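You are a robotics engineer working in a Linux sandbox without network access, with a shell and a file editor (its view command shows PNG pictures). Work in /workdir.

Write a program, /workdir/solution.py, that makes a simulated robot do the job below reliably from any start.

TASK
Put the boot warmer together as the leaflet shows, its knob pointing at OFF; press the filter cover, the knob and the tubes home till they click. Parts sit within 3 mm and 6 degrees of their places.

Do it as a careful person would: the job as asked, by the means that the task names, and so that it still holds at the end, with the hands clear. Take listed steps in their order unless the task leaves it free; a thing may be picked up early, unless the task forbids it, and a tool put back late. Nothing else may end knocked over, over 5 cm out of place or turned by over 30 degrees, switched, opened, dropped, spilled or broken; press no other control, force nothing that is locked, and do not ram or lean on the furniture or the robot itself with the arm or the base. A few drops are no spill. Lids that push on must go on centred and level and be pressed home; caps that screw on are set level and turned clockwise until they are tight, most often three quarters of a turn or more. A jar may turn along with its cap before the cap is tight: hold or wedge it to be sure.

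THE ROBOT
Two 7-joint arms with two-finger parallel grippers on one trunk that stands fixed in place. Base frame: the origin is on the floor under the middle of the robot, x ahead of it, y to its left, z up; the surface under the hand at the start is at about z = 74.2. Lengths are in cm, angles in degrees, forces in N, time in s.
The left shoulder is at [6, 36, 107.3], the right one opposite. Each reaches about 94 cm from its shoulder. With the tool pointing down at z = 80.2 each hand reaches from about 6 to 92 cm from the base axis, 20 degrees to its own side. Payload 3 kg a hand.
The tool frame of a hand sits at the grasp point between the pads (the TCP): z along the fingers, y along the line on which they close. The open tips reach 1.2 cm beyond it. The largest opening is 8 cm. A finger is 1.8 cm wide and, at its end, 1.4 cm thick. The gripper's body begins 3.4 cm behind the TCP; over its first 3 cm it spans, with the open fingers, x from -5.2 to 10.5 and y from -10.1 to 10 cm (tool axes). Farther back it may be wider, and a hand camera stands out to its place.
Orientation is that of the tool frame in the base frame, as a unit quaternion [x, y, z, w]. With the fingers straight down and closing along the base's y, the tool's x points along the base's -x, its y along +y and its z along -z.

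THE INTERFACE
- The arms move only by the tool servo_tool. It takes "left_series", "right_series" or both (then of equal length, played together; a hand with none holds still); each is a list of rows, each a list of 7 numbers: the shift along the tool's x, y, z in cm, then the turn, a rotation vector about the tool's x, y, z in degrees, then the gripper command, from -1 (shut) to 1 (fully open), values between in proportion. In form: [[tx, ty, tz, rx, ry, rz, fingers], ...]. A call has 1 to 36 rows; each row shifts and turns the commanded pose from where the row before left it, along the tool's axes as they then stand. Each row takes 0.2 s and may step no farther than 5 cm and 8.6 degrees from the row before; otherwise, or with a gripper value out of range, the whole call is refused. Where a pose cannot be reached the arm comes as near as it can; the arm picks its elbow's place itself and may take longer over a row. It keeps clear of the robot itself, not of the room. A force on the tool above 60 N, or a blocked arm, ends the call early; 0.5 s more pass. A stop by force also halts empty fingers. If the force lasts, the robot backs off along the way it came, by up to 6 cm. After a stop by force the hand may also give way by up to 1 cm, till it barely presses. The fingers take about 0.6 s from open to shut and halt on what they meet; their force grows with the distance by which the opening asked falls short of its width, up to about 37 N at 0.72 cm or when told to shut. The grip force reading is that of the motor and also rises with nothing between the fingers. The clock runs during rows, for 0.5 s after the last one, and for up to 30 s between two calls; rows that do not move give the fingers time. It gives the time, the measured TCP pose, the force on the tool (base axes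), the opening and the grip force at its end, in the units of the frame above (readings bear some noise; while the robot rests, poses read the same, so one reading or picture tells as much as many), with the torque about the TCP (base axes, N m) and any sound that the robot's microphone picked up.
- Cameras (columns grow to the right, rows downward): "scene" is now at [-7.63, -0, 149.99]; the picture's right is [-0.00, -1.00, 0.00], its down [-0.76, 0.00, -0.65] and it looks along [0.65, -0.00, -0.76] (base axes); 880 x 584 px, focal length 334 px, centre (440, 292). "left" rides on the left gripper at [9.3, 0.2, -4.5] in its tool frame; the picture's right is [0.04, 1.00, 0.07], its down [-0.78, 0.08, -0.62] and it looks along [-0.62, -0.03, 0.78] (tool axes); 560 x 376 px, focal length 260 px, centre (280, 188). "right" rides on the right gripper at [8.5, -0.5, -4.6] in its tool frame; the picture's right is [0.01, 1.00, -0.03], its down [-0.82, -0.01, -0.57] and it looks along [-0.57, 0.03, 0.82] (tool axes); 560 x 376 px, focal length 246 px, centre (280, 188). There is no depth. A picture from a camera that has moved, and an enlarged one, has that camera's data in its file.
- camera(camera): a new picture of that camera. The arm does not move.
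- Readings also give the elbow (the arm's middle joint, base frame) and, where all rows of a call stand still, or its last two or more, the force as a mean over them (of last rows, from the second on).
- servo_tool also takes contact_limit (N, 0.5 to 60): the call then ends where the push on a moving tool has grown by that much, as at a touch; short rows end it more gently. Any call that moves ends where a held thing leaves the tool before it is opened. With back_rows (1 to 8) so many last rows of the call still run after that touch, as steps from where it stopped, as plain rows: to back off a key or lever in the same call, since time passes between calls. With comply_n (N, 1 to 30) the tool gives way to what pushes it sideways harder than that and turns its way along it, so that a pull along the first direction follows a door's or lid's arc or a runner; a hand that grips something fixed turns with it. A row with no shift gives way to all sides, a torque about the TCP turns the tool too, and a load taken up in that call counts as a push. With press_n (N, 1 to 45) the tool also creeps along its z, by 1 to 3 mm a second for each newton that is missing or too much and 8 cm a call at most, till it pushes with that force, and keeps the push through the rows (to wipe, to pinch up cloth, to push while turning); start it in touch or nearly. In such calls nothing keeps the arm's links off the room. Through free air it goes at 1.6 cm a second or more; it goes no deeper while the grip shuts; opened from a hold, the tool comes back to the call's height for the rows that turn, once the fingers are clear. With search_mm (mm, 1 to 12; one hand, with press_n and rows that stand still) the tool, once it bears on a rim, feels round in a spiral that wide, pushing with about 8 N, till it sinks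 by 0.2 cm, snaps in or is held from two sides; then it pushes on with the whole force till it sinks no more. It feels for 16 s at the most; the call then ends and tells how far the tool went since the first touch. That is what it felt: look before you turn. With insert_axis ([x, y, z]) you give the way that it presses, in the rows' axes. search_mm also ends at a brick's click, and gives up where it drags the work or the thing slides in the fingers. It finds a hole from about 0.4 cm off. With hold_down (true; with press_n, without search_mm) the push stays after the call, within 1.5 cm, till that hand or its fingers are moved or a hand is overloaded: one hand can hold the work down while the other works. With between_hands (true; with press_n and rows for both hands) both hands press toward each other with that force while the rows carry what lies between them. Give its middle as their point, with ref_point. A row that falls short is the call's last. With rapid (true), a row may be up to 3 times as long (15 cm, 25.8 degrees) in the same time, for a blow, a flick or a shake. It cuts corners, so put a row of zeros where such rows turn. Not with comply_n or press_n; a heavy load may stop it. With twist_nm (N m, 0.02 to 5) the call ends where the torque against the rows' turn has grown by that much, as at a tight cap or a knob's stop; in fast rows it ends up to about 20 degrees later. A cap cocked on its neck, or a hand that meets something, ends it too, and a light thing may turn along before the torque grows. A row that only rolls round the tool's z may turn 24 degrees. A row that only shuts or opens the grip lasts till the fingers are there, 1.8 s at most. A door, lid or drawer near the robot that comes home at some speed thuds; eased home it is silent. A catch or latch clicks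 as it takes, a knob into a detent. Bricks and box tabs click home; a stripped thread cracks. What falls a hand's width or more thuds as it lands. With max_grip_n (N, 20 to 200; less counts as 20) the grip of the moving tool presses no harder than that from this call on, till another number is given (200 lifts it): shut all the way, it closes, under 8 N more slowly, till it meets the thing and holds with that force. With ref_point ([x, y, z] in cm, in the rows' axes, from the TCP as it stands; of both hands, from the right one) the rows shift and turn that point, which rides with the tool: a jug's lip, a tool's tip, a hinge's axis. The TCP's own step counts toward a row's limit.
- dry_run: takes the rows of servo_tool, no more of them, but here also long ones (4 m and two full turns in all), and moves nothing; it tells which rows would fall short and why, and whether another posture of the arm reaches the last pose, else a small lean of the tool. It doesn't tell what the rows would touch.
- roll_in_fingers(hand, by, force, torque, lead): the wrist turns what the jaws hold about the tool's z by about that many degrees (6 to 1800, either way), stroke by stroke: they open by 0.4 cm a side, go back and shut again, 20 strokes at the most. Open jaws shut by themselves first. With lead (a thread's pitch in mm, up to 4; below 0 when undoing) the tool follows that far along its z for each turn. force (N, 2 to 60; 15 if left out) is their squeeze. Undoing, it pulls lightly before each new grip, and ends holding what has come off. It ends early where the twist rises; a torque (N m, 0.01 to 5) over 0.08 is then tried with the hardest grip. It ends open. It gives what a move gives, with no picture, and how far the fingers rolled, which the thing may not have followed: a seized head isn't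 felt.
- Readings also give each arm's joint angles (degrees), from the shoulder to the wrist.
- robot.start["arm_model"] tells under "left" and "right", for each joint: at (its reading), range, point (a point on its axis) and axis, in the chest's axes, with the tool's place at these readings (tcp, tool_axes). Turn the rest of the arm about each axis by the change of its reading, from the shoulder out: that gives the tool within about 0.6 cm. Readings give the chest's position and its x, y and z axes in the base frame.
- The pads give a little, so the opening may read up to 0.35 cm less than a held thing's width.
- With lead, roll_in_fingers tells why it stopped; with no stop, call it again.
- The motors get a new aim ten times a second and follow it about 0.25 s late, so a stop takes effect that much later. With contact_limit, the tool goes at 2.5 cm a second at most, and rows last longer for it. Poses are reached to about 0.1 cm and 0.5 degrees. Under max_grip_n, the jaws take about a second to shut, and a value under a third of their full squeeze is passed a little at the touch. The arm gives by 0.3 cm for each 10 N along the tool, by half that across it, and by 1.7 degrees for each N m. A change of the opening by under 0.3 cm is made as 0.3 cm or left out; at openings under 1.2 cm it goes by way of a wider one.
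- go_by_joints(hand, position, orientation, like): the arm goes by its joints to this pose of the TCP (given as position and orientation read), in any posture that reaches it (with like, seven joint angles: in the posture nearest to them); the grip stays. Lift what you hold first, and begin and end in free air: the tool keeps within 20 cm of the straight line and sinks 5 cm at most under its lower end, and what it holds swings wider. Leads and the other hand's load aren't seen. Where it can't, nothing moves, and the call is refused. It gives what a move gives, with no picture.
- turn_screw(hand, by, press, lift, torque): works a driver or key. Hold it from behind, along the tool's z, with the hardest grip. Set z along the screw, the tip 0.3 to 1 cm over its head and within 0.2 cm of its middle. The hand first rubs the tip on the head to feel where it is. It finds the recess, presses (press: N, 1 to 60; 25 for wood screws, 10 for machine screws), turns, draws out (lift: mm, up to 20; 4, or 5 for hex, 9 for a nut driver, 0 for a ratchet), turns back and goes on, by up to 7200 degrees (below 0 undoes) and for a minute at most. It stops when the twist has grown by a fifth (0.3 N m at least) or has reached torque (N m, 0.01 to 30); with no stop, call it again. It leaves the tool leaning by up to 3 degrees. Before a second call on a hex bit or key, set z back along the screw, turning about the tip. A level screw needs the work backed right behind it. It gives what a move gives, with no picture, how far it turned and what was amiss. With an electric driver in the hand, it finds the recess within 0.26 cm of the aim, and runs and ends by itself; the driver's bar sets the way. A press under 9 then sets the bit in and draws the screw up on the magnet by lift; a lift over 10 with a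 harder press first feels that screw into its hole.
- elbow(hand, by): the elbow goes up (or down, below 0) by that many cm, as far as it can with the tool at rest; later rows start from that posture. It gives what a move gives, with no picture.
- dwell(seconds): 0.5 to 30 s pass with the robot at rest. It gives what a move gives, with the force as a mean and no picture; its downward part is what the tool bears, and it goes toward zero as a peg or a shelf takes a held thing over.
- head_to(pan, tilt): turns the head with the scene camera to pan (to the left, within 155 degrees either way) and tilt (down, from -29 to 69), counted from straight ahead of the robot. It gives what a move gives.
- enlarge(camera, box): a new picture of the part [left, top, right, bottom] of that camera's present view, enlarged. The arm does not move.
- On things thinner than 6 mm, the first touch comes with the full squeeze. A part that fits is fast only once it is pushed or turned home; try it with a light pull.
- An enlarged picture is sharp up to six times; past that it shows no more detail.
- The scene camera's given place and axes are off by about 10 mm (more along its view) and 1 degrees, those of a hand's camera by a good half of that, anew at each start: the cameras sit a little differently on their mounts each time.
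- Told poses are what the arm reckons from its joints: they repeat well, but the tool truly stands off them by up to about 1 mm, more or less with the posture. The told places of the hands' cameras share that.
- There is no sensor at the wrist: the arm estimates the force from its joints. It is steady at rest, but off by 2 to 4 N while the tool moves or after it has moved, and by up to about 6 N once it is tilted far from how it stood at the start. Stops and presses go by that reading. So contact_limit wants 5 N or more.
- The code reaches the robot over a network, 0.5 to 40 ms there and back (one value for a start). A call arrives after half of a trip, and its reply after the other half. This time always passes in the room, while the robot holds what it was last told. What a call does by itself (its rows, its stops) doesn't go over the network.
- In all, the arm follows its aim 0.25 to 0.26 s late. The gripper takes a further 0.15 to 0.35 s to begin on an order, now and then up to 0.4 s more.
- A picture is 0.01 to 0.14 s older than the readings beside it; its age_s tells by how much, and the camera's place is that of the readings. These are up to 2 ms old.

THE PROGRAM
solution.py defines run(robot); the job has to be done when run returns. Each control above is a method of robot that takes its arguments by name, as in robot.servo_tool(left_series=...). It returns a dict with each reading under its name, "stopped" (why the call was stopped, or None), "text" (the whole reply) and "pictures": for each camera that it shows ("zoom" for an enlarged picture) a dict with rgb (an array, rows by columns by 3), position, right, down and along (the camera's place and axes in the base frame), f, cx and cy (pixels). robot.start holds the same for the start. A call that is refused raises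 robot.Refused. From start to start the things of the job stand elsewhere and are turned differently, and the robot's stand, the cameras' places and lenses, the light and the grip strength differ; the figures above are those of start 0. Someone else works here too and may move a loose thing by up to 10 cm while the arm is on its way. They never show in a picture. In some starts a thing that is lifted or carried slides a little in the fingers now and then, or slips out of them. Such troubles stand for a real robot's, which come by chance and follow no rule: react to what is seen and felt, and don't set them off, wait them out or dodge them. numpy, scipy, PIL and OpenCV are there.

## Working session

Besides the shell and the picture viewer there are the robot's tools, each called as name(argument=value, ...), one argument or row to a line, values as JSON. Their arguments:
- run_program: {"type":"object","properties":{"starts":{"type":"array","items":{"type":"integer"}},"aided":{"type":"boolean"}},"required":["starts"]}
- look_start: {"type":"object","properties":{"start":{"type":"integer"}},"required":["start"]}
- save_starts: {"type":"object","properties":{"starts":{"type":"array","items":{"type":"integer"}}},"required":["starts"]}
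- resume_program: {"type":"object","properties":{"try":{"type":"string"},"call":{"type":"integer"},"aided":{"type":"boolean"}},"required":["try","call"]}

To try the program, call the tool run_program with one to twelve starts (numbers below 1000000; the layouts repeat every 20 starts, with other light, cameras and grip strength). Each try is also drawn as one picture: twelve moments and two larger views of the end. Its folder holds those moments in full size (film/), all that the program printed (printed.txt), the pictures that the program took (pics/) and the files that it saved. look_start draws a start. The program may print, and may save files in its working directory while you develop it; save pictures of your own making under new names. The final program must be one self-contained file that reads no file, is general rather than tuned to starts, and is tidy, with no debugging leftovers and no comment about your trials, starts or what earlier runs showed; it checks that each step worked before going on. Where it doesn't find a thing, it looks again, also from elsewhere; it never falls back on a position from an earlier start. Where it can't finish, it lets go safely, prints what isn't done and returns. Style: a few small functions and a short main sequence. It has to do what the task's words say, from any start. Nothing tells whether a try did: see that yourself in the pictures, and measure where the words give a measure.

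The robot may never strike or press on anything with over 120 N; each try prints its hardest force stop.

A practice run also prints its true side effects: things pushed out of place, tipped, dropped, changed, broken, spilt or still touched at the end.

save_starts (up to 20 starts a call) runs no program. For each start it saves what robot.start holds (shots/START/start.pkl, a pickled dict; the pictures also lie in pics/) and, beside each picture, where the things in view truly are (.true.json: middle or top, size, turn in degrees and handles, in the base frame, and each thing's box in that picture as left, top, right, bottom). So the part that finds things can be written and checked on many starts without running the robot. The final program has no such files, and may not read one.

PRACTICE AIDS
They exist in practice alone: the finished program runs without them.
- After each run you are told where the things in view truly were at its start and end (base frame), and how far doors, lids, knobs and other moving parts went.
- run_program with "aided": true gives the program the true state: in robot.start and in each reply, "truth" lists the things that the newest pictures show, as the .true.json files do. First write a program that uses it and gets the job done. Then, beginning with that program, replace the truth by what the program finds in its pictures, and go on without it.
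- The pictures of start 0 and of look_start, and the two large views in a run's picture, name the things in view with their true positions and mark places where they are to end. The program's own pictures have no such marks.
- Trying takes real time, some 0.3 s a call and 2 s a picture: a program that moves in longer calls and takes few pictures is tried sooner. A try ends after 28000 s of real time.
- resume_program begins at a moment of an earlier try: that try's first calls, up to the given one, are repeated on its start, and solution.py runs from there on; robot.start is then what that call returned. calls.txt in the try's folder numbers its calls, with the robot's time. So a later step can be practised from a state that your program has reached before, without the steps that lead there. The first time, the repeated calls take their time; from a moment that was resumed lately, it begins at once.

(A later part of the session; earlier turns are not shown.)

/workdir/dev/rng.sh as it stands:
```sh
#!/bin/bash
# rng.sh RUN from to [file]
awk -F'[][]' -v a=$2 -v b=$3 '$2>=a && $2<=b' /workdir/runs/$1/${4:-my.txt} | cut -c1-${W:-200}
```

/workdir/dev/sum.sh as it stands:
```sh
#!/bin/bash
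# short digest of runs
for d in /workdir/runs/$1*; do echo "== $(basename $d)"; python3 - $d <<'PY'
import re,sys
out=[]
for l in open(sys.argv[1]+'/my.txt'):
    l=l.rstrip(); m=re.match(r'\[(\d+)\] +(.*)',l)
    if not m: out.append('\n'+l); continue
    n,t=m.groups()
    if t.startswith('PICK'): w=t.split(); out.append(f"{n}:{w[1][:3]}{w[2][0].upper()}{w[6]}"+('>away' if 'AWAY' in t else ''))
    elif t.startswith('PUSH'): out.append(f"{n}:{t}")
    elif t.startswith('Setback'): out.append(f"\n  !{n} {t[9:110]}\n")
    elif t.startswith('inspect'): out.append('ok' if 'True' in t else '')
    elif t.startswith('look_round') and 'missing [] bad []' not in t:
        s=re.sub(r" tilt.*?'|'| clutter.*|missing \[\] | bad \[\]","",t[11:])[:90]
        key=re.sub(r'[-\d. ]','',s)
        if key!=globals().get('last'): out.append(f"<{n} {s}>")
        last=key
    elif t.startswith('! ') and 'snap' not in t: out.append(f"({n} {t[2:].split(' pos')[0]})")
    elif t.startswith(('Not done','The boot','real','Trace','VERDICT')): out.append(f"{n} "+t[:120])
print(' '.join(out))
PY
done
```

```bash
cd /workdir && dev/sum.sh 027 2>&1 | grep -v '^ *$' | cut -c1-900; grep -h sighted runs/027_*/my.txt | cut -c1-150 | awk '{print}' | sort -k3,3 -s | sed 's/  */ /g' | cut -d' ' -f1,3-14 | grep -v "s0\.[012]" | cut -c1-80 | head -130
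```

```text
== 027_start41
(22 go_by_joints l {}  []) (36 go_by_joints r {}  []) <39 bad [base err [-0.02 -0.01 -0.45]]> 47:felL0 
  !59 the felt does not sit well in the fingers.
 64:felL0 ok 85:covR15 
  !87 the cover is not where it was seen.
 90:covR15 (101 servo_tool r {'press_n': 10, 'search_mm': 4}  []) 
  !101 the cover does not go in.
  !103 the cover has to be taken anew.
 110:covR15 (121 servo_tool r {'press_n': 10, 'search_mm': 4}  [])  ok 141:knoL0  ok 170:tubR45 (185 servo_tool r {'press_n': 10, 'search_mm': 4} ht hand): it sank and bears again, or is held from two sides []) ok 192:tubL30 ok 218:cupL0 ok 235:cupR15 ok 251:nozL0 ok 268:nozL30 ok 286 The boot warmer is put together. 287 VERDICT [] clicks 4 287 real 612 s, cpu 74
== 027_start44
(19 go_by_joints l {}  []) (33 go_by_joints r {}  []) <36 missing [felt]> (40 servo_tool r {} sed its limit at 62 N (the readings are from after the stop) []) 
  !40 the right arm did not get to its goal.
 (56 go_by_joints l {}  []) (71 go_by_joints r {}  []) 88:tubR0>away 103:felL0 <123 bad [felt err [-13.85 -24.38   5.58]]>  
  !124 the felt does not sit right.
 126:felL8 ok 147:covR15 ok 166:knoR30 (177 servo_tool r {'press_n': 10, 'search_mm': 4}  [])  
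  !185 the knob does not sit right.
 186:knoR0  ok 215:tubR0  ok 242:tubL45 (254 servo_tool l {} stopped in row 34 (left hand): the held thing left the tool ['heard: thud']) (255 servo_tool l {}  ['heard: thud']) 
  !255 the tube slipped.
 258:tubL38 (278 servo_tool l {'press_n': 10, 'search_mm': 4}  [])  ok 299:cupR0 (306 servo_tool r {} stopped in row 5 (right hand): the held thing left the tool []) 
  !307 the cup slipped.
  !309 the cup slipped.
 314:cupR0 (326 servo_tool r {}  ['heard: thud']) ok 330:cupL0 ok 347:nozR0 <362 bad [nozzle err [ 0.04 -0.12  0.28]]> ok 363:nozL0 <379 bad [nozzle err [ 0.04 -0.12  0.28], nozzle err [ 0.14 -0.09  0.28]]> ok 380 The boot warmer is put together. 381 VERDICT [] clicks 4 381 real 787 s, cpu 120
== 027_start45
(21 go_by_joints l {}  []) 45:felR0 ok 64:covR0 (76 servo_tool r {'press_n': 10, 'search_mm': 4} ht hand): it sank and bears again, or is held from two sides []) ok 83:knoR0 (95 servo_tool r {'press_n': 10, 'search_mm': 4} ht hand): it sank and bears again, or is held from two sides [])  ok 113:tubL45 ok 139:tubL0 (143 go_by_joints l {}  []) 
  !145 the tube lies otherwise than it was seen.
 149:tubR20 (163 go_by_joints r {}  []) ok 177:cupR0 ok 193:cupR0 ok 210:nozL0 ok 225:nozL0 ok 241 The boot warmer is put together. 242 VERDICT [] clicks 4 242 real 533 s, cpu 76
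== 027_start47
(20 go_by_joints l {}  []) (35 go_by_joints r {}  []) 49:felL30 <73 bad [felt err [ 0.4  -0.41 -0.69]]>  
  !74 the felt does not sit right.
 <76 missing [felt]> 79:felL0 
  !84 the felt lies otherwise than it was seen.
 91:felL0 
  !95 the felt lies otherwise than it was seen.
 103:felL0 
  !108 the felt lies otherwise than it was seen.
 115:felL0 
  !119 the felt lies otherwise than it was seen.
 125:felR8 
  !127 the felt lies otherwise than it was seen.
 133:felL30 
  !139 the felt lies otherwise than it was seen.
 147:felL15 
  !156 the hand met something over the felt.
 163:felR30 
  !165 the felt is not where it was seen.
 171:nozL0>away 
  !175 the nozzle is not where it was seen.
 181:felL15 
  !185 the felt lies otherwise than it was seen.
 192:felL15 
  !196 the felt lies otherwise than it was seen.
 202:felL15 
  !205 the felt lies otherwise than it was seen.
 210:felL15 
  !214 the felt lies otherwise than it was seen.
 220:felL15 
  !223 the felt lies otherwise than it was seen.
 228:felL8 
  !232 the felt is not where it was seen.
  !249 no felt is to be seen.
  !265 no felt is to be seen.
  !281 no felt is to be seen.
 284 Not done: a felt is not fitted; a cover is not fitted; a knob is not fitted; a tube is not fitted; a tube is not fitted; 285 VERDICT ['felt 1.07 59', 'cover 23.08 88', 'knob 24.02 34', 'tube 34.58 90', 'tube 24.61 90', 'cup 26.38 0', 'cup 17.11  285 real 722 s, cpu 200
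== 027_start49
(21 go_by_joints l {}  []) (37 go_by_joints r {}  []) 48:felR0 
  !60 the felt does not sit well in the fingers.
 <69 missing [felt]> 71:cupL0>away 
  !89 no way was found to take the felt.
  !96 no way was found to take the felt.
  !105 no way was found to take the felt.
  !112 no way was found to take the felt.
  !119 no way was found to take the felt.
  !127 no way was found to take the felt.
  !135 no way was found to take the felt.
  !143 no way was found to take the felt.
  !150 no way was found to take the felt.
  !157 no way was found to take the felt.
  !166 no way was found to take the felt.
  !175 no way was found to take the felt.
  !182 no way was found to take the felt.
  !190 no way was found to take the felt.
  !197 no way was found to take the felt.
  !204 no way was found to take the felt.
  !211 no way was found to take the felt.
  !218 no way was found to take the felt.
 221 Not done: a felt is not fitted; a cover is not fitted; a knob is not fitted; a tube is not fitted; a tube is not fitted; 222 VERDICT ['felt 5.61 46', 'cover 18.54 37', 'knob 22.19 146', 'tube 24.90 90', 'tube 31.15 90', 'cup 15.12 0', 'cup 23.07 222 real 629 s, cpu 207
== 027_start53
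(20 go_by_joints l {}  []) (35 go_by_joints r {}  []) 48:felR0 ok 68:covR0 ok 87:knoL0 
  !90 the knob is not where it was seen.
 95:knoL0 (107 servo_tool l {'press_n': 10, 'search_mm': 4} ft hand): it sank and bears again, or is held from two sides [])  ok 125:nozL0>away 139:tubR30  ok 175:tubL15  ok 211:cupR0 (219 servo_tool r {} stopped in row 10 (right hand): the held thing left the tool ['heard: thud']) 
  !220 the cup slipped.
  !222 the cup slipped.
 228:cupL0 ok 246:cupR15 ok 264:nozL0 <279 bad [felt err [-0.35 -0.14 -0.04], tube err [-0.29  0.03 -0.06], tube err [-0.3  -0.12 -0.> ok 280:nozR0 ok 298 The boot warmer is put together. 299 VERDICT [] clicks 4 299 real 621 s, cpu 95
== 027_start56
(21 go_by_joints l {}  []) (35 go_by_joints r {}  []) 47:felR0 ok 67:covR0 (78 servo_tool r {'press_n': 10, 'search_mm': 4} ht hand): it sank and bears again, or is held from two sides [])  ok 94:knoR0 ok 113:tubR45 (127 go_by_joints r {}  []) ok 140:tubR45 ok 158:cupL0 (170 servo_tool l {'press_n': 10, 'search_mm': 4} ft hand): it sank and bears again, or is held from two sides []) <176 bad [tube err [ 0.28  0.04 -0.01], cup err [ 0.28  0.04 -0.01]]> ok 177:cupR0 ok 192:nozL0 <209 bad [tube err [ 0.28  0.04 -0.01], cup err [ 0.28  0.04 -0.01], nozzle err [ 0.28 -0.06  0> ok 210:nozR0 ok 225 The boot warmer is put together. 226 VERDICT [] clicks 4 226 real 529 s, cpu 62
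== 027_start59
48:felL0 ok 67:covL15 ok 88:knoL15 (99 servo_tool l {'press_n': 10, 'search_mm': 4} ft hand): it sank and bears again, or is held from two sides []) (106 go_by_joints l {}  [])  ok 117:cupR7>away 132:tubR45  ok 165:tubR30 ok 191:cupR0 ok 207:cupR0 (220 servo_tool r {}  ['heard: thud']) ok 226:nozR0 ok 243:nozR0 ok 259 Not done: the tube clicked, but does not look as if it sat right. 260 VERDICT [] clicks 4 260 real 554 s, cpu 75
[129] cover s0.96 off [ 0. -0.01 0.13] [ 0.2 -0.2 0.6] err
[141] cover s0.96 off [ 0. -0.01 0.06] [ 0.1 -0.2 0.4] err
[166] cover s0.98 off [0. 0.06 0.01] [0.1 0.1 0. ] err [-0.05
[83] cover s0.97 off [ 0. -0.02 0.07] [-0. -0.2 0.5] err [-0.14
[87] cover s0.98 off [ 0. -0.02 0.06] [ 0.3 -0.1 0.1] err
[86] cover s0.97 off [0. 0.03 0.19] [ 0.4 -0.1 0.1] err [-0.08
[94] cover s0.97 off [ 0. -0.01 0.06] [ 0.4 -0. -0.1] err
[88] cover s0.97 off [ 0. -0.02 0.06] [ 0.1 -0.1 0.3] err
[235] cup s0.94 off [0. 0.03 0.01] [ 0.1 -1.1 0.1] err [-0.02
[251] cup s0.90 off [ 0. -0. -0.03] [-0. -0.5 0.1] err [-0.03
[330] cup s0.90 off [ 0. -0. -0.07] [-0.2 0.5 0.3] err [
[347] cup s0.93 off [ 0. -0.03 -0.17] [-0.3 1.3 0.4] err [
[193] cup s0.94 off [ 0. 0.02 -0.02] [-0.1 -0.9 0.6] err [-0.03
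[210] cup s0.92 off [ 0. 0.05 -0.03] [-0.3 -0.3 1.2] err [-0.04
[246] cup s0.92 off [ 0. -0.06 0.04] [-0.2 -0.1 0.1] err [-0.14
[264] cup s0.91 off [ 0. -0.07 -0.14] [ 0.1 -0.1 0.5] err
[177] cup s0.90 off [ 0. -0.03 -0.3 ] [ 0.6 -0.1 0.2]
[192] cup s0.84 off [ 0. 0.05 -0.21] [-0.1 -0.1 -0.9] err [
[207] cup s0.93 off [ 0. -0.07 -0.04] [-0.6 -0.5 0.3] err [
[226] cup s0.91 off [0. 0.07 0.05] [ 0.2 0.1 -0.3] err [
[85] felt s0.80 off [0. 0.03 0.01] [-0.8 -0.3 -0.3] err [-0.13 0.13
[147] felt s0.81 off [ 0. 0.02 -0.14] [-0.5 0.3 0.4] err [-0.05
[64] felt s0.85 off [ 0. 0.04 -0. ] [-1.9 -0.1 -0.4] err
[68] felt s0.83 off [ 0. 0.04 -0.02] [ 0.3 -0.1 -0.2] err
[67] felt s0.77 off [ 0. 0.02 -0.01] [ 0.3 -0.3 -0.2] err
[67] felt s0.81 off [ 0. 0.05 -0.11] [0.3 0.5 0.6] err [
[161] knob s0.83 off [ 0. -0.05 0.24] [-0.2 -0.9 -0.2] err [0.01
[170] knob s0.83 off [ 0. -0.04 0.12] [-0.3 -1.2 0.1] err [0.01
[185] knob s0.85 off [0. 0.06 0.24] [-0.1 1.1 22.1] err [-0.05 0.03
[204] knob s0.85 off [0. 0.03 0.23] [-0.2 1.1 1.4] err [-0.05 0.01
[215] knob s0.84 off [0. 0.01 0.1 ] [-0.1 1.1 1.4] err [-0.06
[104] knob s0.87 off [ 0. -0.01 0.29] [-0.4 -0.8 1.4] err [-0.14
[113] knob s0.85 off [ 0. -0.02 0.15] [-0.4 -1.4 1.4] err [-0.14
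[115] knob s0.86 off [0. 0. 0.26] [ 0.9 -0.4 1.1] err [-0.07
[125] knob s0.85 off [0. 0. 0.12] [ 1. -0.2 1.3] err [-0.07
[113] knob s0.85 off [0. 0.02 0.12] [ 1.3 -0.4 0.9] err [-0.03
[108] knob s0.83 off [ 0. -0.01 0.25] [1.1 0.1 0.7] err [
[117] knob s0.83 off [ 0. -0.01 0.13] [1. 0. 0.9] err [
[268] nozzle s0.83 off [0. 0.1 0.11] [-0.1 -0.6 0.4] err [-0.02 0.18
[286] nozzle s0.78 off [0. 0.02 0.1 ] [-0.2 -1.2 0.1] err [-0.03
[363] nozzle s0.78 off [ 0. -0.03 -0.06] [-0. 0.7 0.7] err [
[380] nozzle s0.81 off [ 0. -0.05 -0.13] [-0.2 0.1 1.1] err [
[225] nozzle s0.75 off [0. 0.02 0.05] [-0.8 -1.5 -1.1] err [-0.14 -0.03
[241] nozzle s0.81 off [0. 0.04 0.04] [ 0.4 -0.6 0.6] err [-0.03
[280] nozzle s0.77 off [0. 0. 0.16] [ 3.2 -0. -0.8] err [-0.3
[298] nozzle s0.75 off [ 0. -0.01 -0.13] [ 1.6 -0.4 0.7] err
[210] nozzle s0.75 off [ 0. 0.02 -0.29] [ 1.2 -0.2 0.1] err
[225] nozzle s0.79 off [ 0. -0.04 -0.26] [ 1.6 -0.4 -1. ]
[243] nozzle s0.76 off [0. 0.05 0.11] [ 2.3 0.6 -0.3] err [-0.02
[259] nozzle s0.76 off [ 0. -0.01 0.07] [1.9 0.4 1. ] err
[192] tube s0.84 off [ 0. 0.02 -0.3 ] [-0.2 3. 0.2] err
[218] tube s0.84 off [ 0. 0.01 -0.13] [-0.2 1.1 0.4] err [-0.02
[234] tube s0.80 off [ 0. -0.03 -0.32] [-0. -3.5 -4.5] err [-0.11
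[242] tube s0.78 off [ 0. -0.02 -0.37] [-0.1 -2.9 -4.3] err [-0.11
[288] tube s0.82 off [ 0. -0.05 -0.34] [-0.1 -2. 1. ] err
[299] tube s0.83 off [ 0. -0.06 -0.57] [-0.1 -3.1 0.7] err [
[139] tube s0.85 off [ 0. 0.04 -0.33] [-0.1 3.1 0.2] err [-0.04
[177] tube s0.86 off [ 0. 0.01 -0.39] [-0.1 3.2 -1.9] err [-0.03
[165] tube s0.78 off [ 0. 0.01 -0.26] [-3.3 0.5 -1.2] err [-0.15
[175] tube s0.79 off [ 0. 0.01 -0.31] [-2.7 0.4 -1.3] err [-0.15
[202] tube s0.77 off [ 0. -0.02 -0.29] [-3.6 0.1 0.5] err [-0.12
[211] tube s0.76 off [ 0. 0. -0.37] [-3.2 0. 0.3] err [-0.11
[140] tube s0.81 off [ 0. 0.01 -0.34] [-2.6 0.2 0.4] err [-0.01
[158] tube s0.80 off [ 0. -0.06 -0.6 ] [-2.9 0.6 0.3] err
[156] tube s0.79 off [ 0. -0. -0.23] [-3.5 -0.7 -0.2] err [
[165] tube s0.79 off [0. 0. 0.78] [6.1 1.1 0.3] err [ 0.01
[191] tube s0.82 off [ 0. -0.01 -0.29] [-3. -0.1 0.3] err [-0.02
```

```bash
cd /workdir && dev/rng.sh 027_start44 30 125; dev/rng.sh 027_start44 36 44 mycalls.txt; echo; dev/rng.sh 027_start47 45 110; echo; dev/rng.sh 027_start49 45 72; cd dev; python3 lg.py 027_start47:52,53,54,55,56,57,58,59,60,61,62,63,64,65,66,67,74,79,84
```

```text
[33] ! go_by_joints r {}  [] pos [36.04, -51.95, 114.34] F [1.3, 1.0, -0.1] w 8.02
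[34] calibrate None scale 1.180 [ 66.53 -18.6   77.49] err [-0.07 -0.   -0.01] tilt 0.0/0 yaw 0.3 [(1.188, [73.7, 81.3])] table 73.71
[36]  sighted felt s0.00 off [ 0.   -0.09  0.45] [-0.7  2.2  0.2] err [ -6.92 -27.2    5.79] tilt 2.3/0 yaw 49.5
[36] look_round missing ['felt'] bad [] clutter 4
[40] ! servo_tool r {} sed its limit at 62 N (the readings are from after the stop) [] pos [66.56, -19.67, 82.5] F [-0.6, -1.1, 6.1] w 1.29
[40] Setback: the right arm did not get to its goal.
[56] ! go_by_joints l {}  [] pos [36.02, 51.99, 114.26] F [-0.2, 0.1, 0.2] w 8.02
[71] ! go_by_joints r {}  [] pos [36.01, -52.04, 114.33] F [0.2, 0.4, -0.6] w 1.29
[72] calibrate None scale 1.181 [ 61.33 -15.19  77.43] err [-0.07  0.01 -0.07] tilt 0.0/0 yaw 0.4 [(1.188, [73.7, 81.3])] table 73.66
[74]  sighted felt s0.00 off [ 0.   -0.12  0.49] [-1.2  5.5  0.4] err [-12.13 -23.81   5.78] tilt 5.6/0 yaw 49.7
[74] look_round missing ['felt'] bad [] clutter 8
[80] calibrate 79.25999999999999 scale 1.182 [ 61.31 -15.18  77.72] err [-0.09  0.02  0.22] tilt 0.0/0 yaw 0.4 [(1.188, [73.7, 81.3])] table 73.94
[82]  sighted felt s0.00 off [ 0.   -0.13  0.49] [-1.5  5.5  0.6] err [-12.15 -23.8    6.07] tilt 5.7/0 yaw 49.9
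[82] look_round missing ['felt'] bad [] clutter 7
[85] above ['felt']
[85] above []
[88] look_round missing [] bad [] clutter 9
[88] PICK tube right cost 0.7 lean 0 [69.59 10.57 81.62] AWAY
[92]  close s0.72 moved [-0.07 -0.16  0.  ] err [ 0.02 -0.2   0.22] tilt 0.0/0
[103] look_round missing [] bad [] clutter 9
[103] PICK felt left cost 1.7 lean 0 [78.84 10.89 74.86] to seat
[106]  close s0.87 moved [0.13 0.03 0.  ] err [-0.03  0.02  0.26] tilt 0.0/0 yaw -0.3
[112]  hold s0.73 w 3.38 slid [-0.01  0.    0.  ] [-2.88 -0.12  0.36] err [-0.09  0.01 -0.02] tilt 2.9/3 yaw -0.1
[115]  hold s0.52 w 3.57 slid [-0.   -0.01  0.  ] [-0.28 -0.09 -0.15] err [-13.74 -24.43  10.88] tilt 0.5/0 yaw 50.7
[115]  seat s0.77 (array([ 0.5 , -0.16,  0.03]), array([ 0.02,  0.06, -2.02]))
[117]  lowered [ 0.   -0.01 -0.21]
[123] look_round missing [] bad ['felt err [-13.85 -24.38   5.58] tilt 0.0/0 yaw 50.4'] clutter 9
[124]  sighted felt s0.00 off [ 0.   -0.12  0.5 ] [-1.4  5.5  0.5] err [-13.85 -24.5    6.07] tilt 5.7/0 yaw 50.8
[124]  inspect False
[124] Setback: the felt does not sit right.
[36] t=None enlarge scene
[37] t=123.7 servo_tool r {}  [] pos [66.24, -19.64, 87.43] F [0.8, -0.2, -1.2] w 1.29
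[38] t=125.2 servo_tool r {}  [] pos [66.4, -19.63, 82.5] F [-0.1, 0.1, 20.2] w 1.29
[39] t=125.9 servo_tool r {}  [] pos [66.4, -19.64, 82.5] F [-3.8, -0.6, 41.0] w 1.29
[40] t=126.9 servo_tool r {} sed its limit at 62 N (the readings are from after the stop) [] pos [66.56, -19.67, 82.5] F [-0.6, -1.1, 6.1] w 1.29
[41] t=133.8 servo_tool r {}  [] pos [36.01, -51.95, 114.31] F [0.8, -0.7, -0.8] w 1.29
[42] t=None enlarge scene
[43] t=151.2 servo_tool l {}  [] pos [69.84, 23.78, 118.31] F [0.0, 1.5, 0.3] w 8.02
[44] t=153.7 servo_tool l {}  [] pos [72.75, 10.69, 114.46] F [-1.3, 1.7, 0.0] w 8.02

[46] calibrate 79.35 scale 1.106 [67.55  0.83 77.91] err [-0.05  0.03  0.11] tilt 0.0/0 yaw 0.4 [(1.109, [74.2, 81.3])] table 74.37
[48]  sighted felt s0.00 off [0.   0.01 0.22] [-1.1  0.8  0.7] err [21.7  -4.    5.32] tilt 1.3/0 yaw -7.9
[48] look_round missing [] bad [] clutter 6
[49] look_round missing [] bad [] clutter 6
[49] PICK felt left cost 4.9 lean 30 [45.93 10.57 75.23] to seat
[51]  close s0.95 moved [ 0.13 -0.1   0.  ] err [ 0.06 -0.03  0.13] tilt 0.0/0 yaw -0.3
[57]  hold s0.66 w 3.39 slid [-0.11  0.03 -0.06] [ 1.5  -0.1  -0.17] err [ 0.01 -0.15  0.2 ] tilt 1.2/4 yaw 0.6
[60]  hold s0.56 w 3.39 slid [0.09 0.01 0.05] [ 0.59 -0.12  0.2 ] err [ 0.05 -0.03  0.25] tilt 0.8/3 yaw 1.4
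[60]  seat s0.00 False
[63] look_round missing [] bad [] clutter 6
[66]  hold s0.63 w 3.39 slid [-0.06  0.02 -0.04] [ 1.94 -0.04 -0.36] err [ 0.01 -0.08  0.05] tilt 1.5/9 yaw 2.7
[66]  seat s0.00 False
[68]  lowered [-0.01 -0.01  0.42]
[73] look_round missing [] bad ['felt err [ 0.4  -0.41 -0.69] tilt 0.0/59 yaw 2.4'] clutter 6
[74]  sighted felt s0.00 off [0.   0.   0.18] [ 1.7 -0.7 -1. ] err [ 0.4  -0.4  -0.51] tilt 1.9/59 yaw 1.4
[74]  inspect False
[74] Setback: the felt does not sit right.
[76]  sighted felt s0.00 off [0.   0.01 0.18] [ 1.9 -0.4 -0.8] err [ 0.4  -0.4  -0.51] tilt 1.9/59 yaw 1.6
[76] look_round missing ['felt'] bad [] clutter 6
[79] above []
[79] above []
[79] PICK felt left cost 1.9 lean 0 [67.39  7.03 80.21] to seat
[84]  close s0.55 moved [-0.6  -0.5  -1.11] err [-0.51 -0.37 -1.8 ] tilt 2.5/59 yaw 0.1
[84] Setback: the felt lies otherwise than it was seen.
[88]  sighted felt s0.00 off [0.   0.02 0.14] [ 4.8 -0.1 -3. ] err [ 0.4  -0.38 -0.56] tilt 4.8/59 yaw -0.5
[88] look_round missing ['felt'] bad [] clutter 6
[91] above []
[91] above []
[91] PICK felt left cost 2.9 lean 0 [67.4   7.02 80.21] to seat
[95]  close s0.50 moved [-1.23  0.09  1.36] err [-1.13  0.21  0.67] tilt 89.1/59 yaw 1.2
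[95] Setback: the felt lies otherwise than it was seen.
[99]  sighted felt s0.00 off [0.   0.07 0.14] [ 4.   1.7 -1.8] err [ 0.4  -0.34 -0.55] tilt 4.3/59 yaw 0.7
[99] look_round missing ['felt'] bad [] clutter 6
[103] above []
[103] above []
[103] PICK felt left cost 2.8 lean 0 [67.36  7.04 80.21] to seat
[108]  close s0.54 moved [-0.58 -0.59 -1.23] err [-0.53 -0.45 -1.92] tilt 1.8/59 yaw 0.2
[108] Setback: the felt lies otherwise than it was seen.

[45] calibrate 79.06 scale 1.138 [57.09 -9.2  77.58] err [-0.01 -0.    0.08] tilt 0.0/0 yaw 0.0 [(1.141, [73.9, 81.2])] table 73.94
[47]  sighted felt s0.00 off [ 0.    0.   -0.58] [ 2.5  4.7 -1. ] err [  5.04 -27.7    4.56] tilt 5.3/0 yaw 74.1
[47] look_round missing [] bad [] clutter 7
[48] look_round missing [] bad [] clutter 7
[48] PICK felt right cost 0.7 lean 0 [47.81 14.25 74.82] to seat
[51]  close s0.85 moved [ 0.28 -0.22  0.  ] err [ 0.08 -0.27  0.02] tilt 0.0/0 yaw 0.0
[57]  hold s0.60 w 3.49 slid [-0.    0.06 -0.  ] [0.89 0.01 0.45] err [ 0.12 -0.24  0.27] tilt 0.8/0 yaw -0.4
[60]  hold s0.00 w 3.49 slid [0. 0. 0.] [0. 0. 0.] err [-1.65 -5.28  4.39] tilt 0.2/46 yaw -34.8
[60] Setback: the felt does not sit well in the fingers.
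[69]  sighted felt s0.00 off [ 0.    0.03 -0.49] [ 2.8  4.3 -1. ] err [-1.66 -5.27 -1.25] tilt 5.1/46 yaw -35.9
[69] look_round missing ['felt'] bad [] clutter 8
[71] above []
[71] above []
[71] PICK cup left cost 3.4 lean 0 [59.85  5.59 74.77] AWAY
```

View /tmp/v.png

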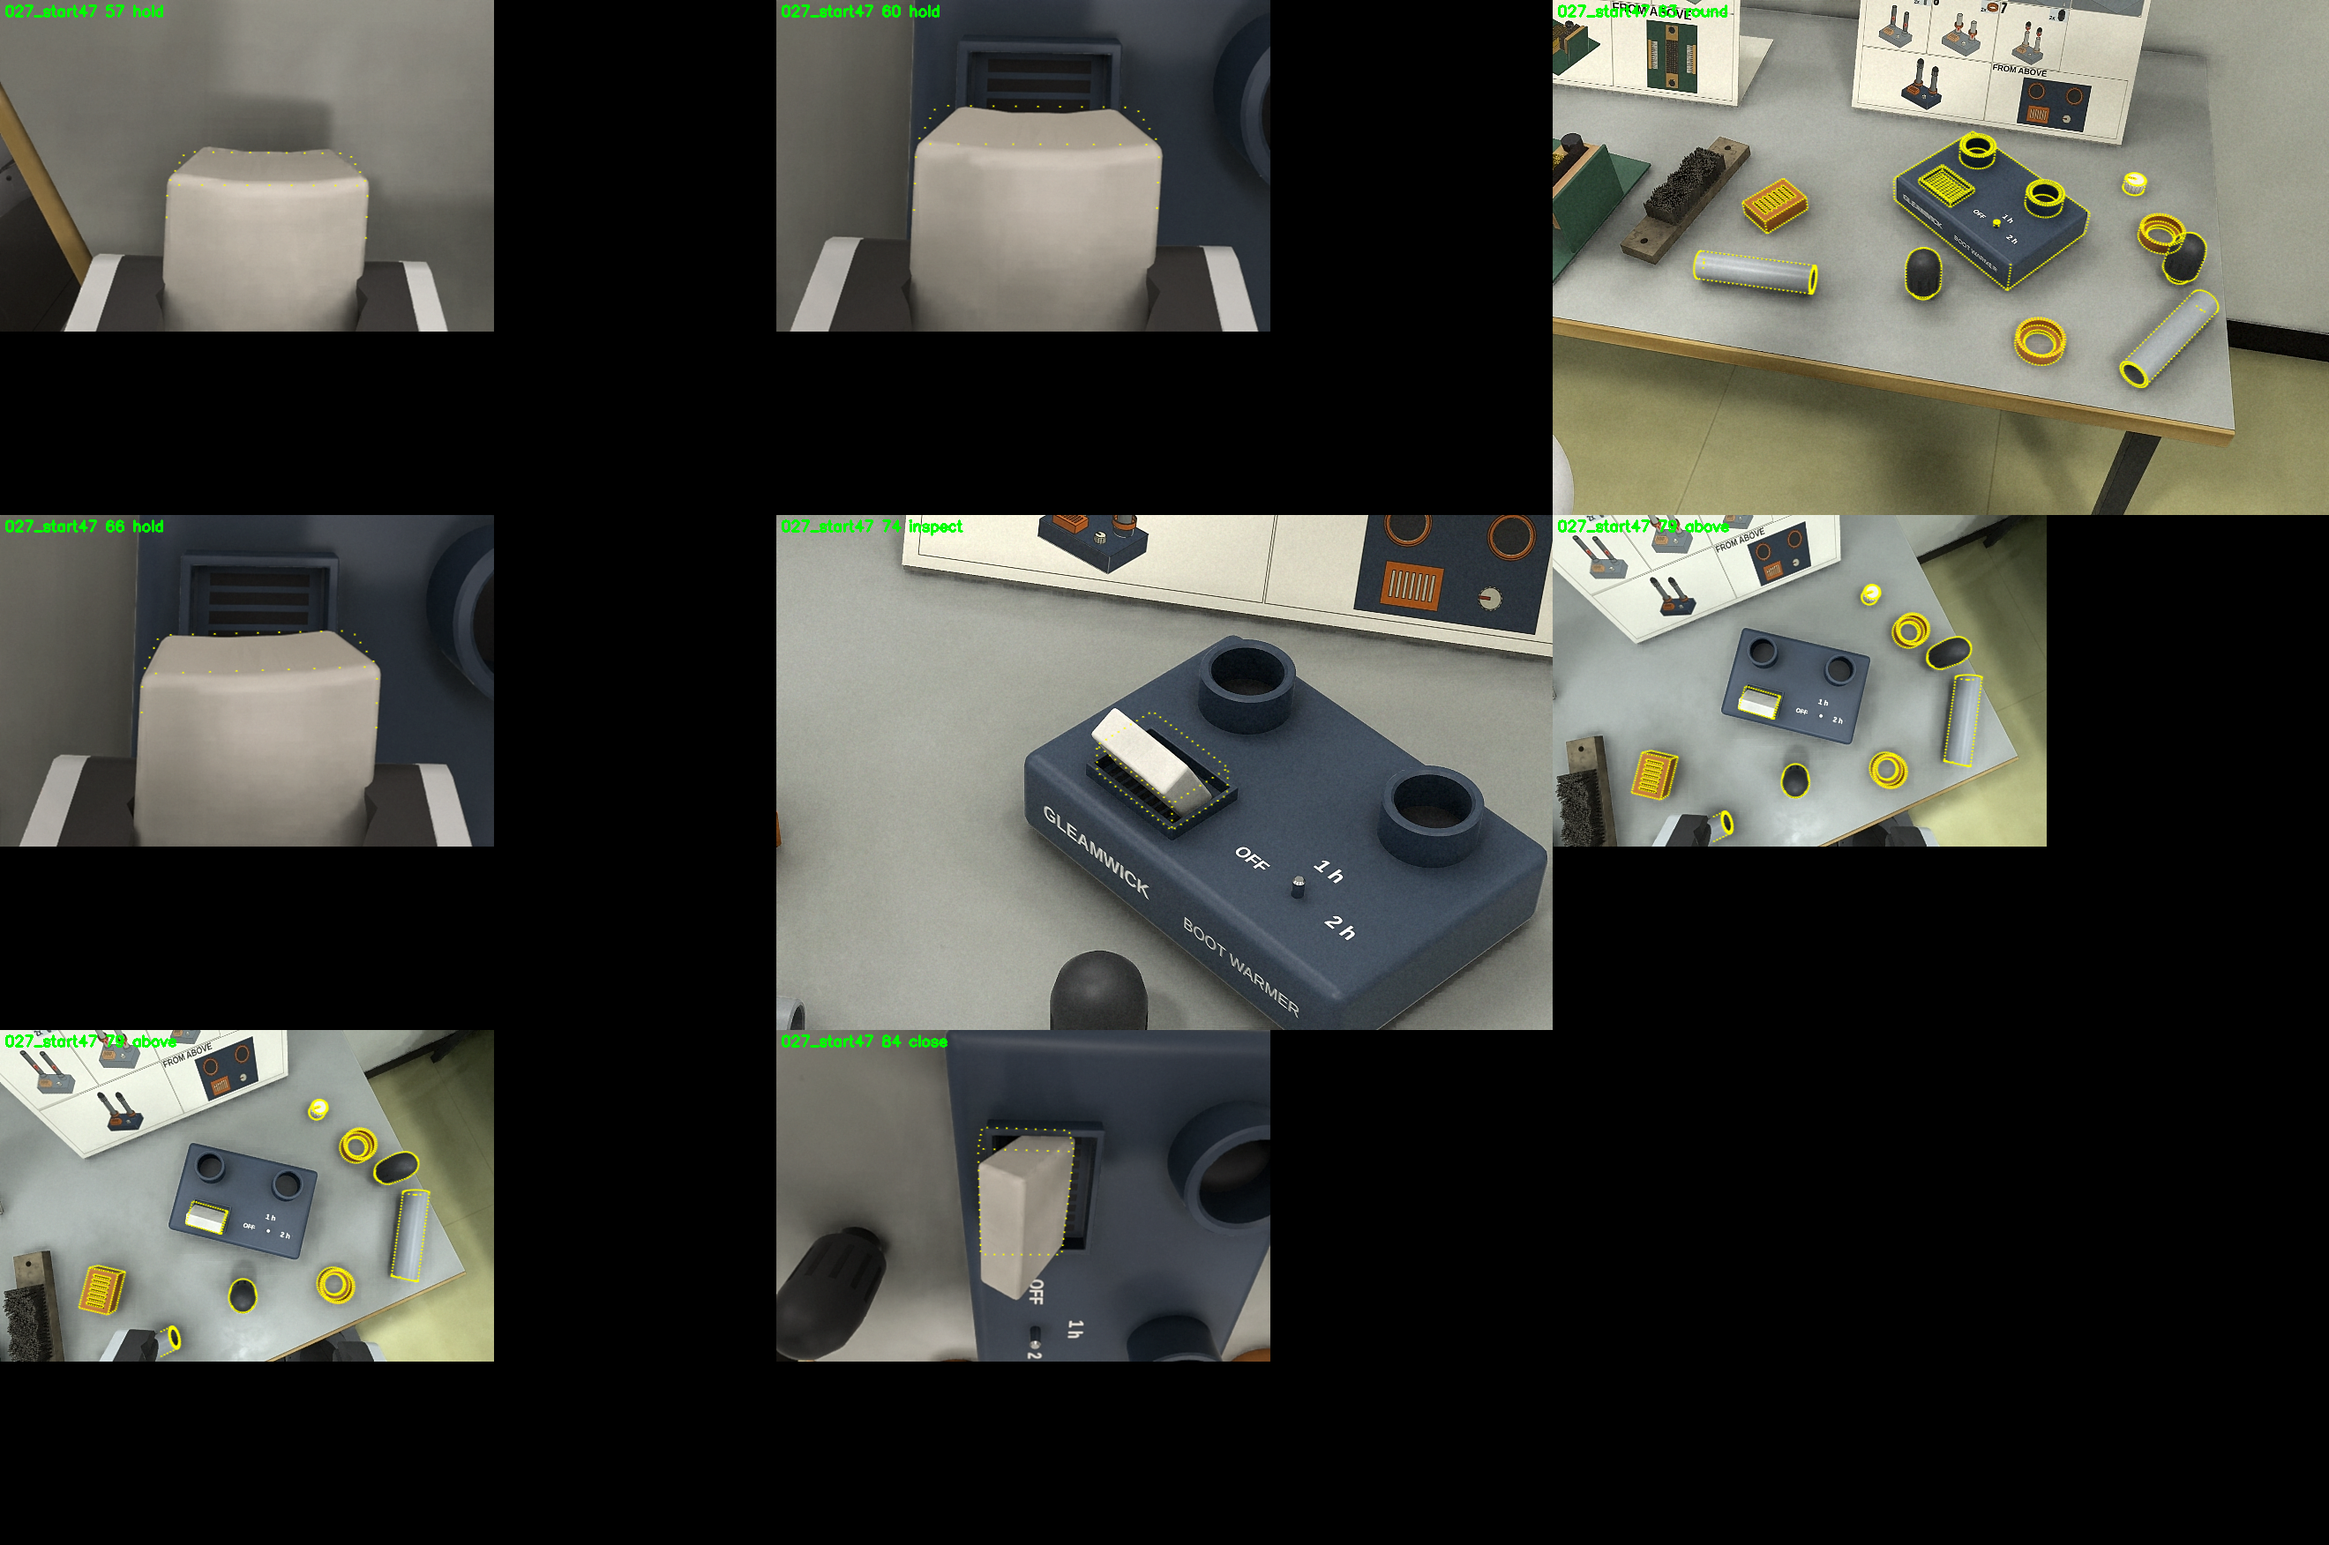

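```bash
cd /workdir && ls runs | tr '\n' ' '; ls dev; for f in dev/x*.py dev/exp*.py; do [ -f $f ] && grep -l felt $f; done 2>/dev/null
```

```text
002_start0 003_start3 004_start3 005_start3 006_start3 007_start32 008_start0 008_start1 008_start2 008_start3 008_start4 008_start5 008_start6 008_start7 008_start8 008_start9 009_start10 009_start11 009_start12 009_start13 009_start14 009_start15 009_start16 009_start17 009_start18 009_start19 010_start1 011_start1 012_start1 013_start1 013_start16 013_start9 014_start9 015_start10 015_start11 015_start16 015_start9 016_start12 016_start16 017_start16 017_start21 018_start10 018_start21 018_start9 019_start21 020_start10 020_start21 020_start9 021_start10 021_start21 022_start10 022_start21 023_start10 023_start9 024_start10 024_start11 024_start7 024_start9 025_start40 025_start42 025_start44 025_start46 025_start48 025_start50 025_start51 025_start55 026_start42 026_start43 026_start46 026_start48 026_start52 026_start54 026_start57 026_start58 027_start41 027_start44 027_start45 027_start47 027_start49 027_start53 027_start56 027_start59 bundle.py
cache
cal3.pkl
cands.py
data.py
debug.py
e1.py
e2.py
e3.py
e4.py
e5.py
e6.py
e7.py
e8.py
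e8b.py
e9.py
ed.py
geo.py
geo2.py
lg.py
lib0.py
o1.txt
o2.txt
par.sh
rng.sh
scenecal.pkl
sim.py
src_026
sum.sh
t.py
t10.py
t11.py
t12.py
t13.py
t2.py
t3.py
t4.py
t5.py
t6.py
t7.py
t8.py
t9.py
tubefix.pkl
viz.py
```

```bash
cd /workdir && for f in e5 e6 e7 e8 e8b e9; do echo "## $f $(stat -c %y dev/$f.py | cut -c12-16)"; grep -n "for .* in \[\|for .* in (\|TRIALS\|CASES" dev/$f.py | cut -c1-220 | head -4; done; cat dev/e9.py; for r in 018_start10 019_start21 020_start10 021_start10 022_start10 023_start10; do echo "== $r"; grep -v "calibrate\|look_round\|go_by" runs/$r/my.txt | head -14 | cut -c1-170; done
```

```text
## e5 01:17
20:        for yaw, pitch, d in [(0, -25, 48), (-75, 0, 30), (0, 15, 24), (75, 0, 30), (0, -10, 42)]:
## e6 02:33
12:    for yaw in (0, 90):
## e7 02:31
## e8 03:03
## e8b 03:12
19:    for dx, sq, under in [(dx, sq, under) for under in (.5, .35, .65) for dx in (0, .4) for sq in (.1, .101, .16, .161)]:
## e9 02:57
6:        for n in (200, 20):
7:            for back in (1.6, 0.7, 0.4):
9:                for ask in (3.3, 3.3, 3.33, 3.36, 3.4, 3.4, 3.45, 3.5):


def run(robot):
    b = Bench(robot); f = open('my.txt', 'w')
    for arm in b.arms:
        for n in (200, 20):
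            for back in (1.6, 0.7, 0.4):
                out = []
                for ask in (3.3, 3.3, 3.33, 3.36, 3.4, 3.4, 3.45, 3.5):
                    arm.grip(ask + back, max_grip_n=n); a = arm.width - ask - back
                    arm.grip(ask, max_grip_n=n); out.append(f"{a*100:.0f}/{(arm.width - ask)*100:.0f}")
                print(arm.hand, n, back, *out, file=f, flush=True)
== 018_start10
{'name': 'felt filter', 'centre': [43.7, 14.3, 75.9], 'size': [5.8, 3.9, 1.9], 'yaw': -158.0, 'tilt': 0, 'foot_top_z': [74.9, 76.9]} 1.225
0 0 0.75 w -1.89 -1.89 18.4 rel [ 0.  -0.1  1.2] 90  after [-0.1 -0.2  1. ] -1.0 95
0 7.5 0.75 w -1.95 -1.95 15.8 rel [0.1 0.  1. ] 90  after [0.1 0.1 0. ] 0.0 88
0 -7.5 0.75 w -1.95 -1.95 16.4 rel [ 0.1 -0.   1.1] 90  after [-0.  -1.8 -0.5] 0.0 159
0 15 0.75 w -0.02 -1.52 0.1 rel [ 0.1 -0.2 -4.9] 180 ng left the tool; th after [ 0.1 -1.9 -0.5] 2.0 180
0 -15 0.75 w -0.14 -2.52 0.1 rel [ 0.2  0.  -4.7] 180 ng left the tool; th after [0.4 0.1 0. ] 3.0 180
0 22 0.75 w -0.14 -1.38 0.2 rel [-0.6  0.  -4.6] 180 ng left the tool; th after [-0.4  0.3  0. ] 6.0 180
0 15 0.5 w -0.84 -2.29 0.0 rel [ 0.  -0.2 -4.3] 180 ng left the tool; th after [ 0.  -0.4  0. ] 0.0 180
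0 22 0.5 w -3.85 -3.85 29.6 rel [ 0.2  0.  -4.3] 180  after [0.3 1.3 0. ] 1.0 180
0 0 0.75 w -0.04 -1.21 0.1 rel [-0.1 -0.  -4.8] 180 ng left the tool; th after [-0.1  1.5  0. ] -2.0 180
0 0 0.6 w -0.08 -1.55 0.0 rel [ 1.   0.1 -4.7] 180 ng left the tool; th after [1.  0.1 0. ] -4.0 180
90 0 0.75 w -0.01 -0.86 0.1 rel [-0.5 -0.1 -4.9] 180 ng left the tool; th after [-0.7 -0.1  0. ] -9.0 180
90 0 0.35 w -0.01 -1.2 0.1 rel [-1.6 -0.8 -3.2] 126 ng left the tool; th after [ 0.2 -0.8  0. ] 2.0 180
90 0 1.0 w -0.51 -1.54 0.0 rel [ 0.4 -0.1 -4.3] 180 ng left the tool; th after [ 2.1 -0.2  0. ] 0.0 180
== 019_start21
left 200 1.6 0/0 0/0 -3/-3 3/3 -1/-1 -1/-1 -6/-6 -1/-1
left 200 0.7 0/0 0/0 -3/-3 4/3 -0/-1 -0/-1 4/-6 -1/-1
left 200 0.4 11/0 1/0 -2/-3 5/3 1/-1 1/-1 -4/-6 -0/-1
left 20 1.6 0/16 3/16 -0/13 -3/-3 6/15 6/18 1/13 -4/-4
left 20 0.7 -3/-4 -3/-4 3/-3 -6/-3 3/12 3/12 -2/-3 2/12
left 20 0.4 -8/3 4/12 1/9 -2/-3 4/12 4/12 -1/-3 4/12
right 200 1.6 0/0 0/0 -3/-3 3/3 -1/-1 -1/-1 -6/-6 -1/-1
right 200 0.7 0/0 0/0 -3/-3 4/3 -0/-1 -0/-1 4/-6 -1/-1
right 200 0.4 11/0 1/0 -2/-3 5/3 1/-1 1/-1 -4/-6 -0/-1
right 20 1.6 0/16 3/16 3/13 0/13 -1/-1 -1/-1 4/13 -1/-1
right 20 0.7 -3/0 0/0 -3/-3 4/13 -0/9 -0/9 4/13 -1/8
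right 20 0.4 -12/0 1/9 -2/-3 5/13 1/9 1/9 -4/-6 -0/8
== 020_start10
{'name': 'felt filter', 'centre': [43.7, 14.3, 75.9], 'size': [5.8, 3.9, 1.9], 'yaw': -158.0, 'tilt': 0, 'foot_top_z': [74.9, 76.9]} 1.225
0 0 0.75 0.15 0 w -0.14 -0.14 0.6 0.5 rel [0. 0. 1.] 6  after [-0.2  0.1  0. ] -3.0 0
0 0 0.75 0.15 0.5 w -0.14 -0.14 0.1 0.3 rel [0.  0.1 0.7] 2  after [-0.3  0.1  0. ] 0.0 0
0 0 0.75 0.08 0.5 w -0.04 -0.04 0.1 0.0 rel [ 1.6  3.7 -5. ] 180  after [1.5 3.5 0. ] 9.0 180
== 021_start10
== 022_start10
== 023_start10grep: runs/021_start10/my.txt: No such file or directory
grep: runs/022_start10/my.txt: No such file or directory
grep: runs/023_start10/my.txt: No such file or directory
```

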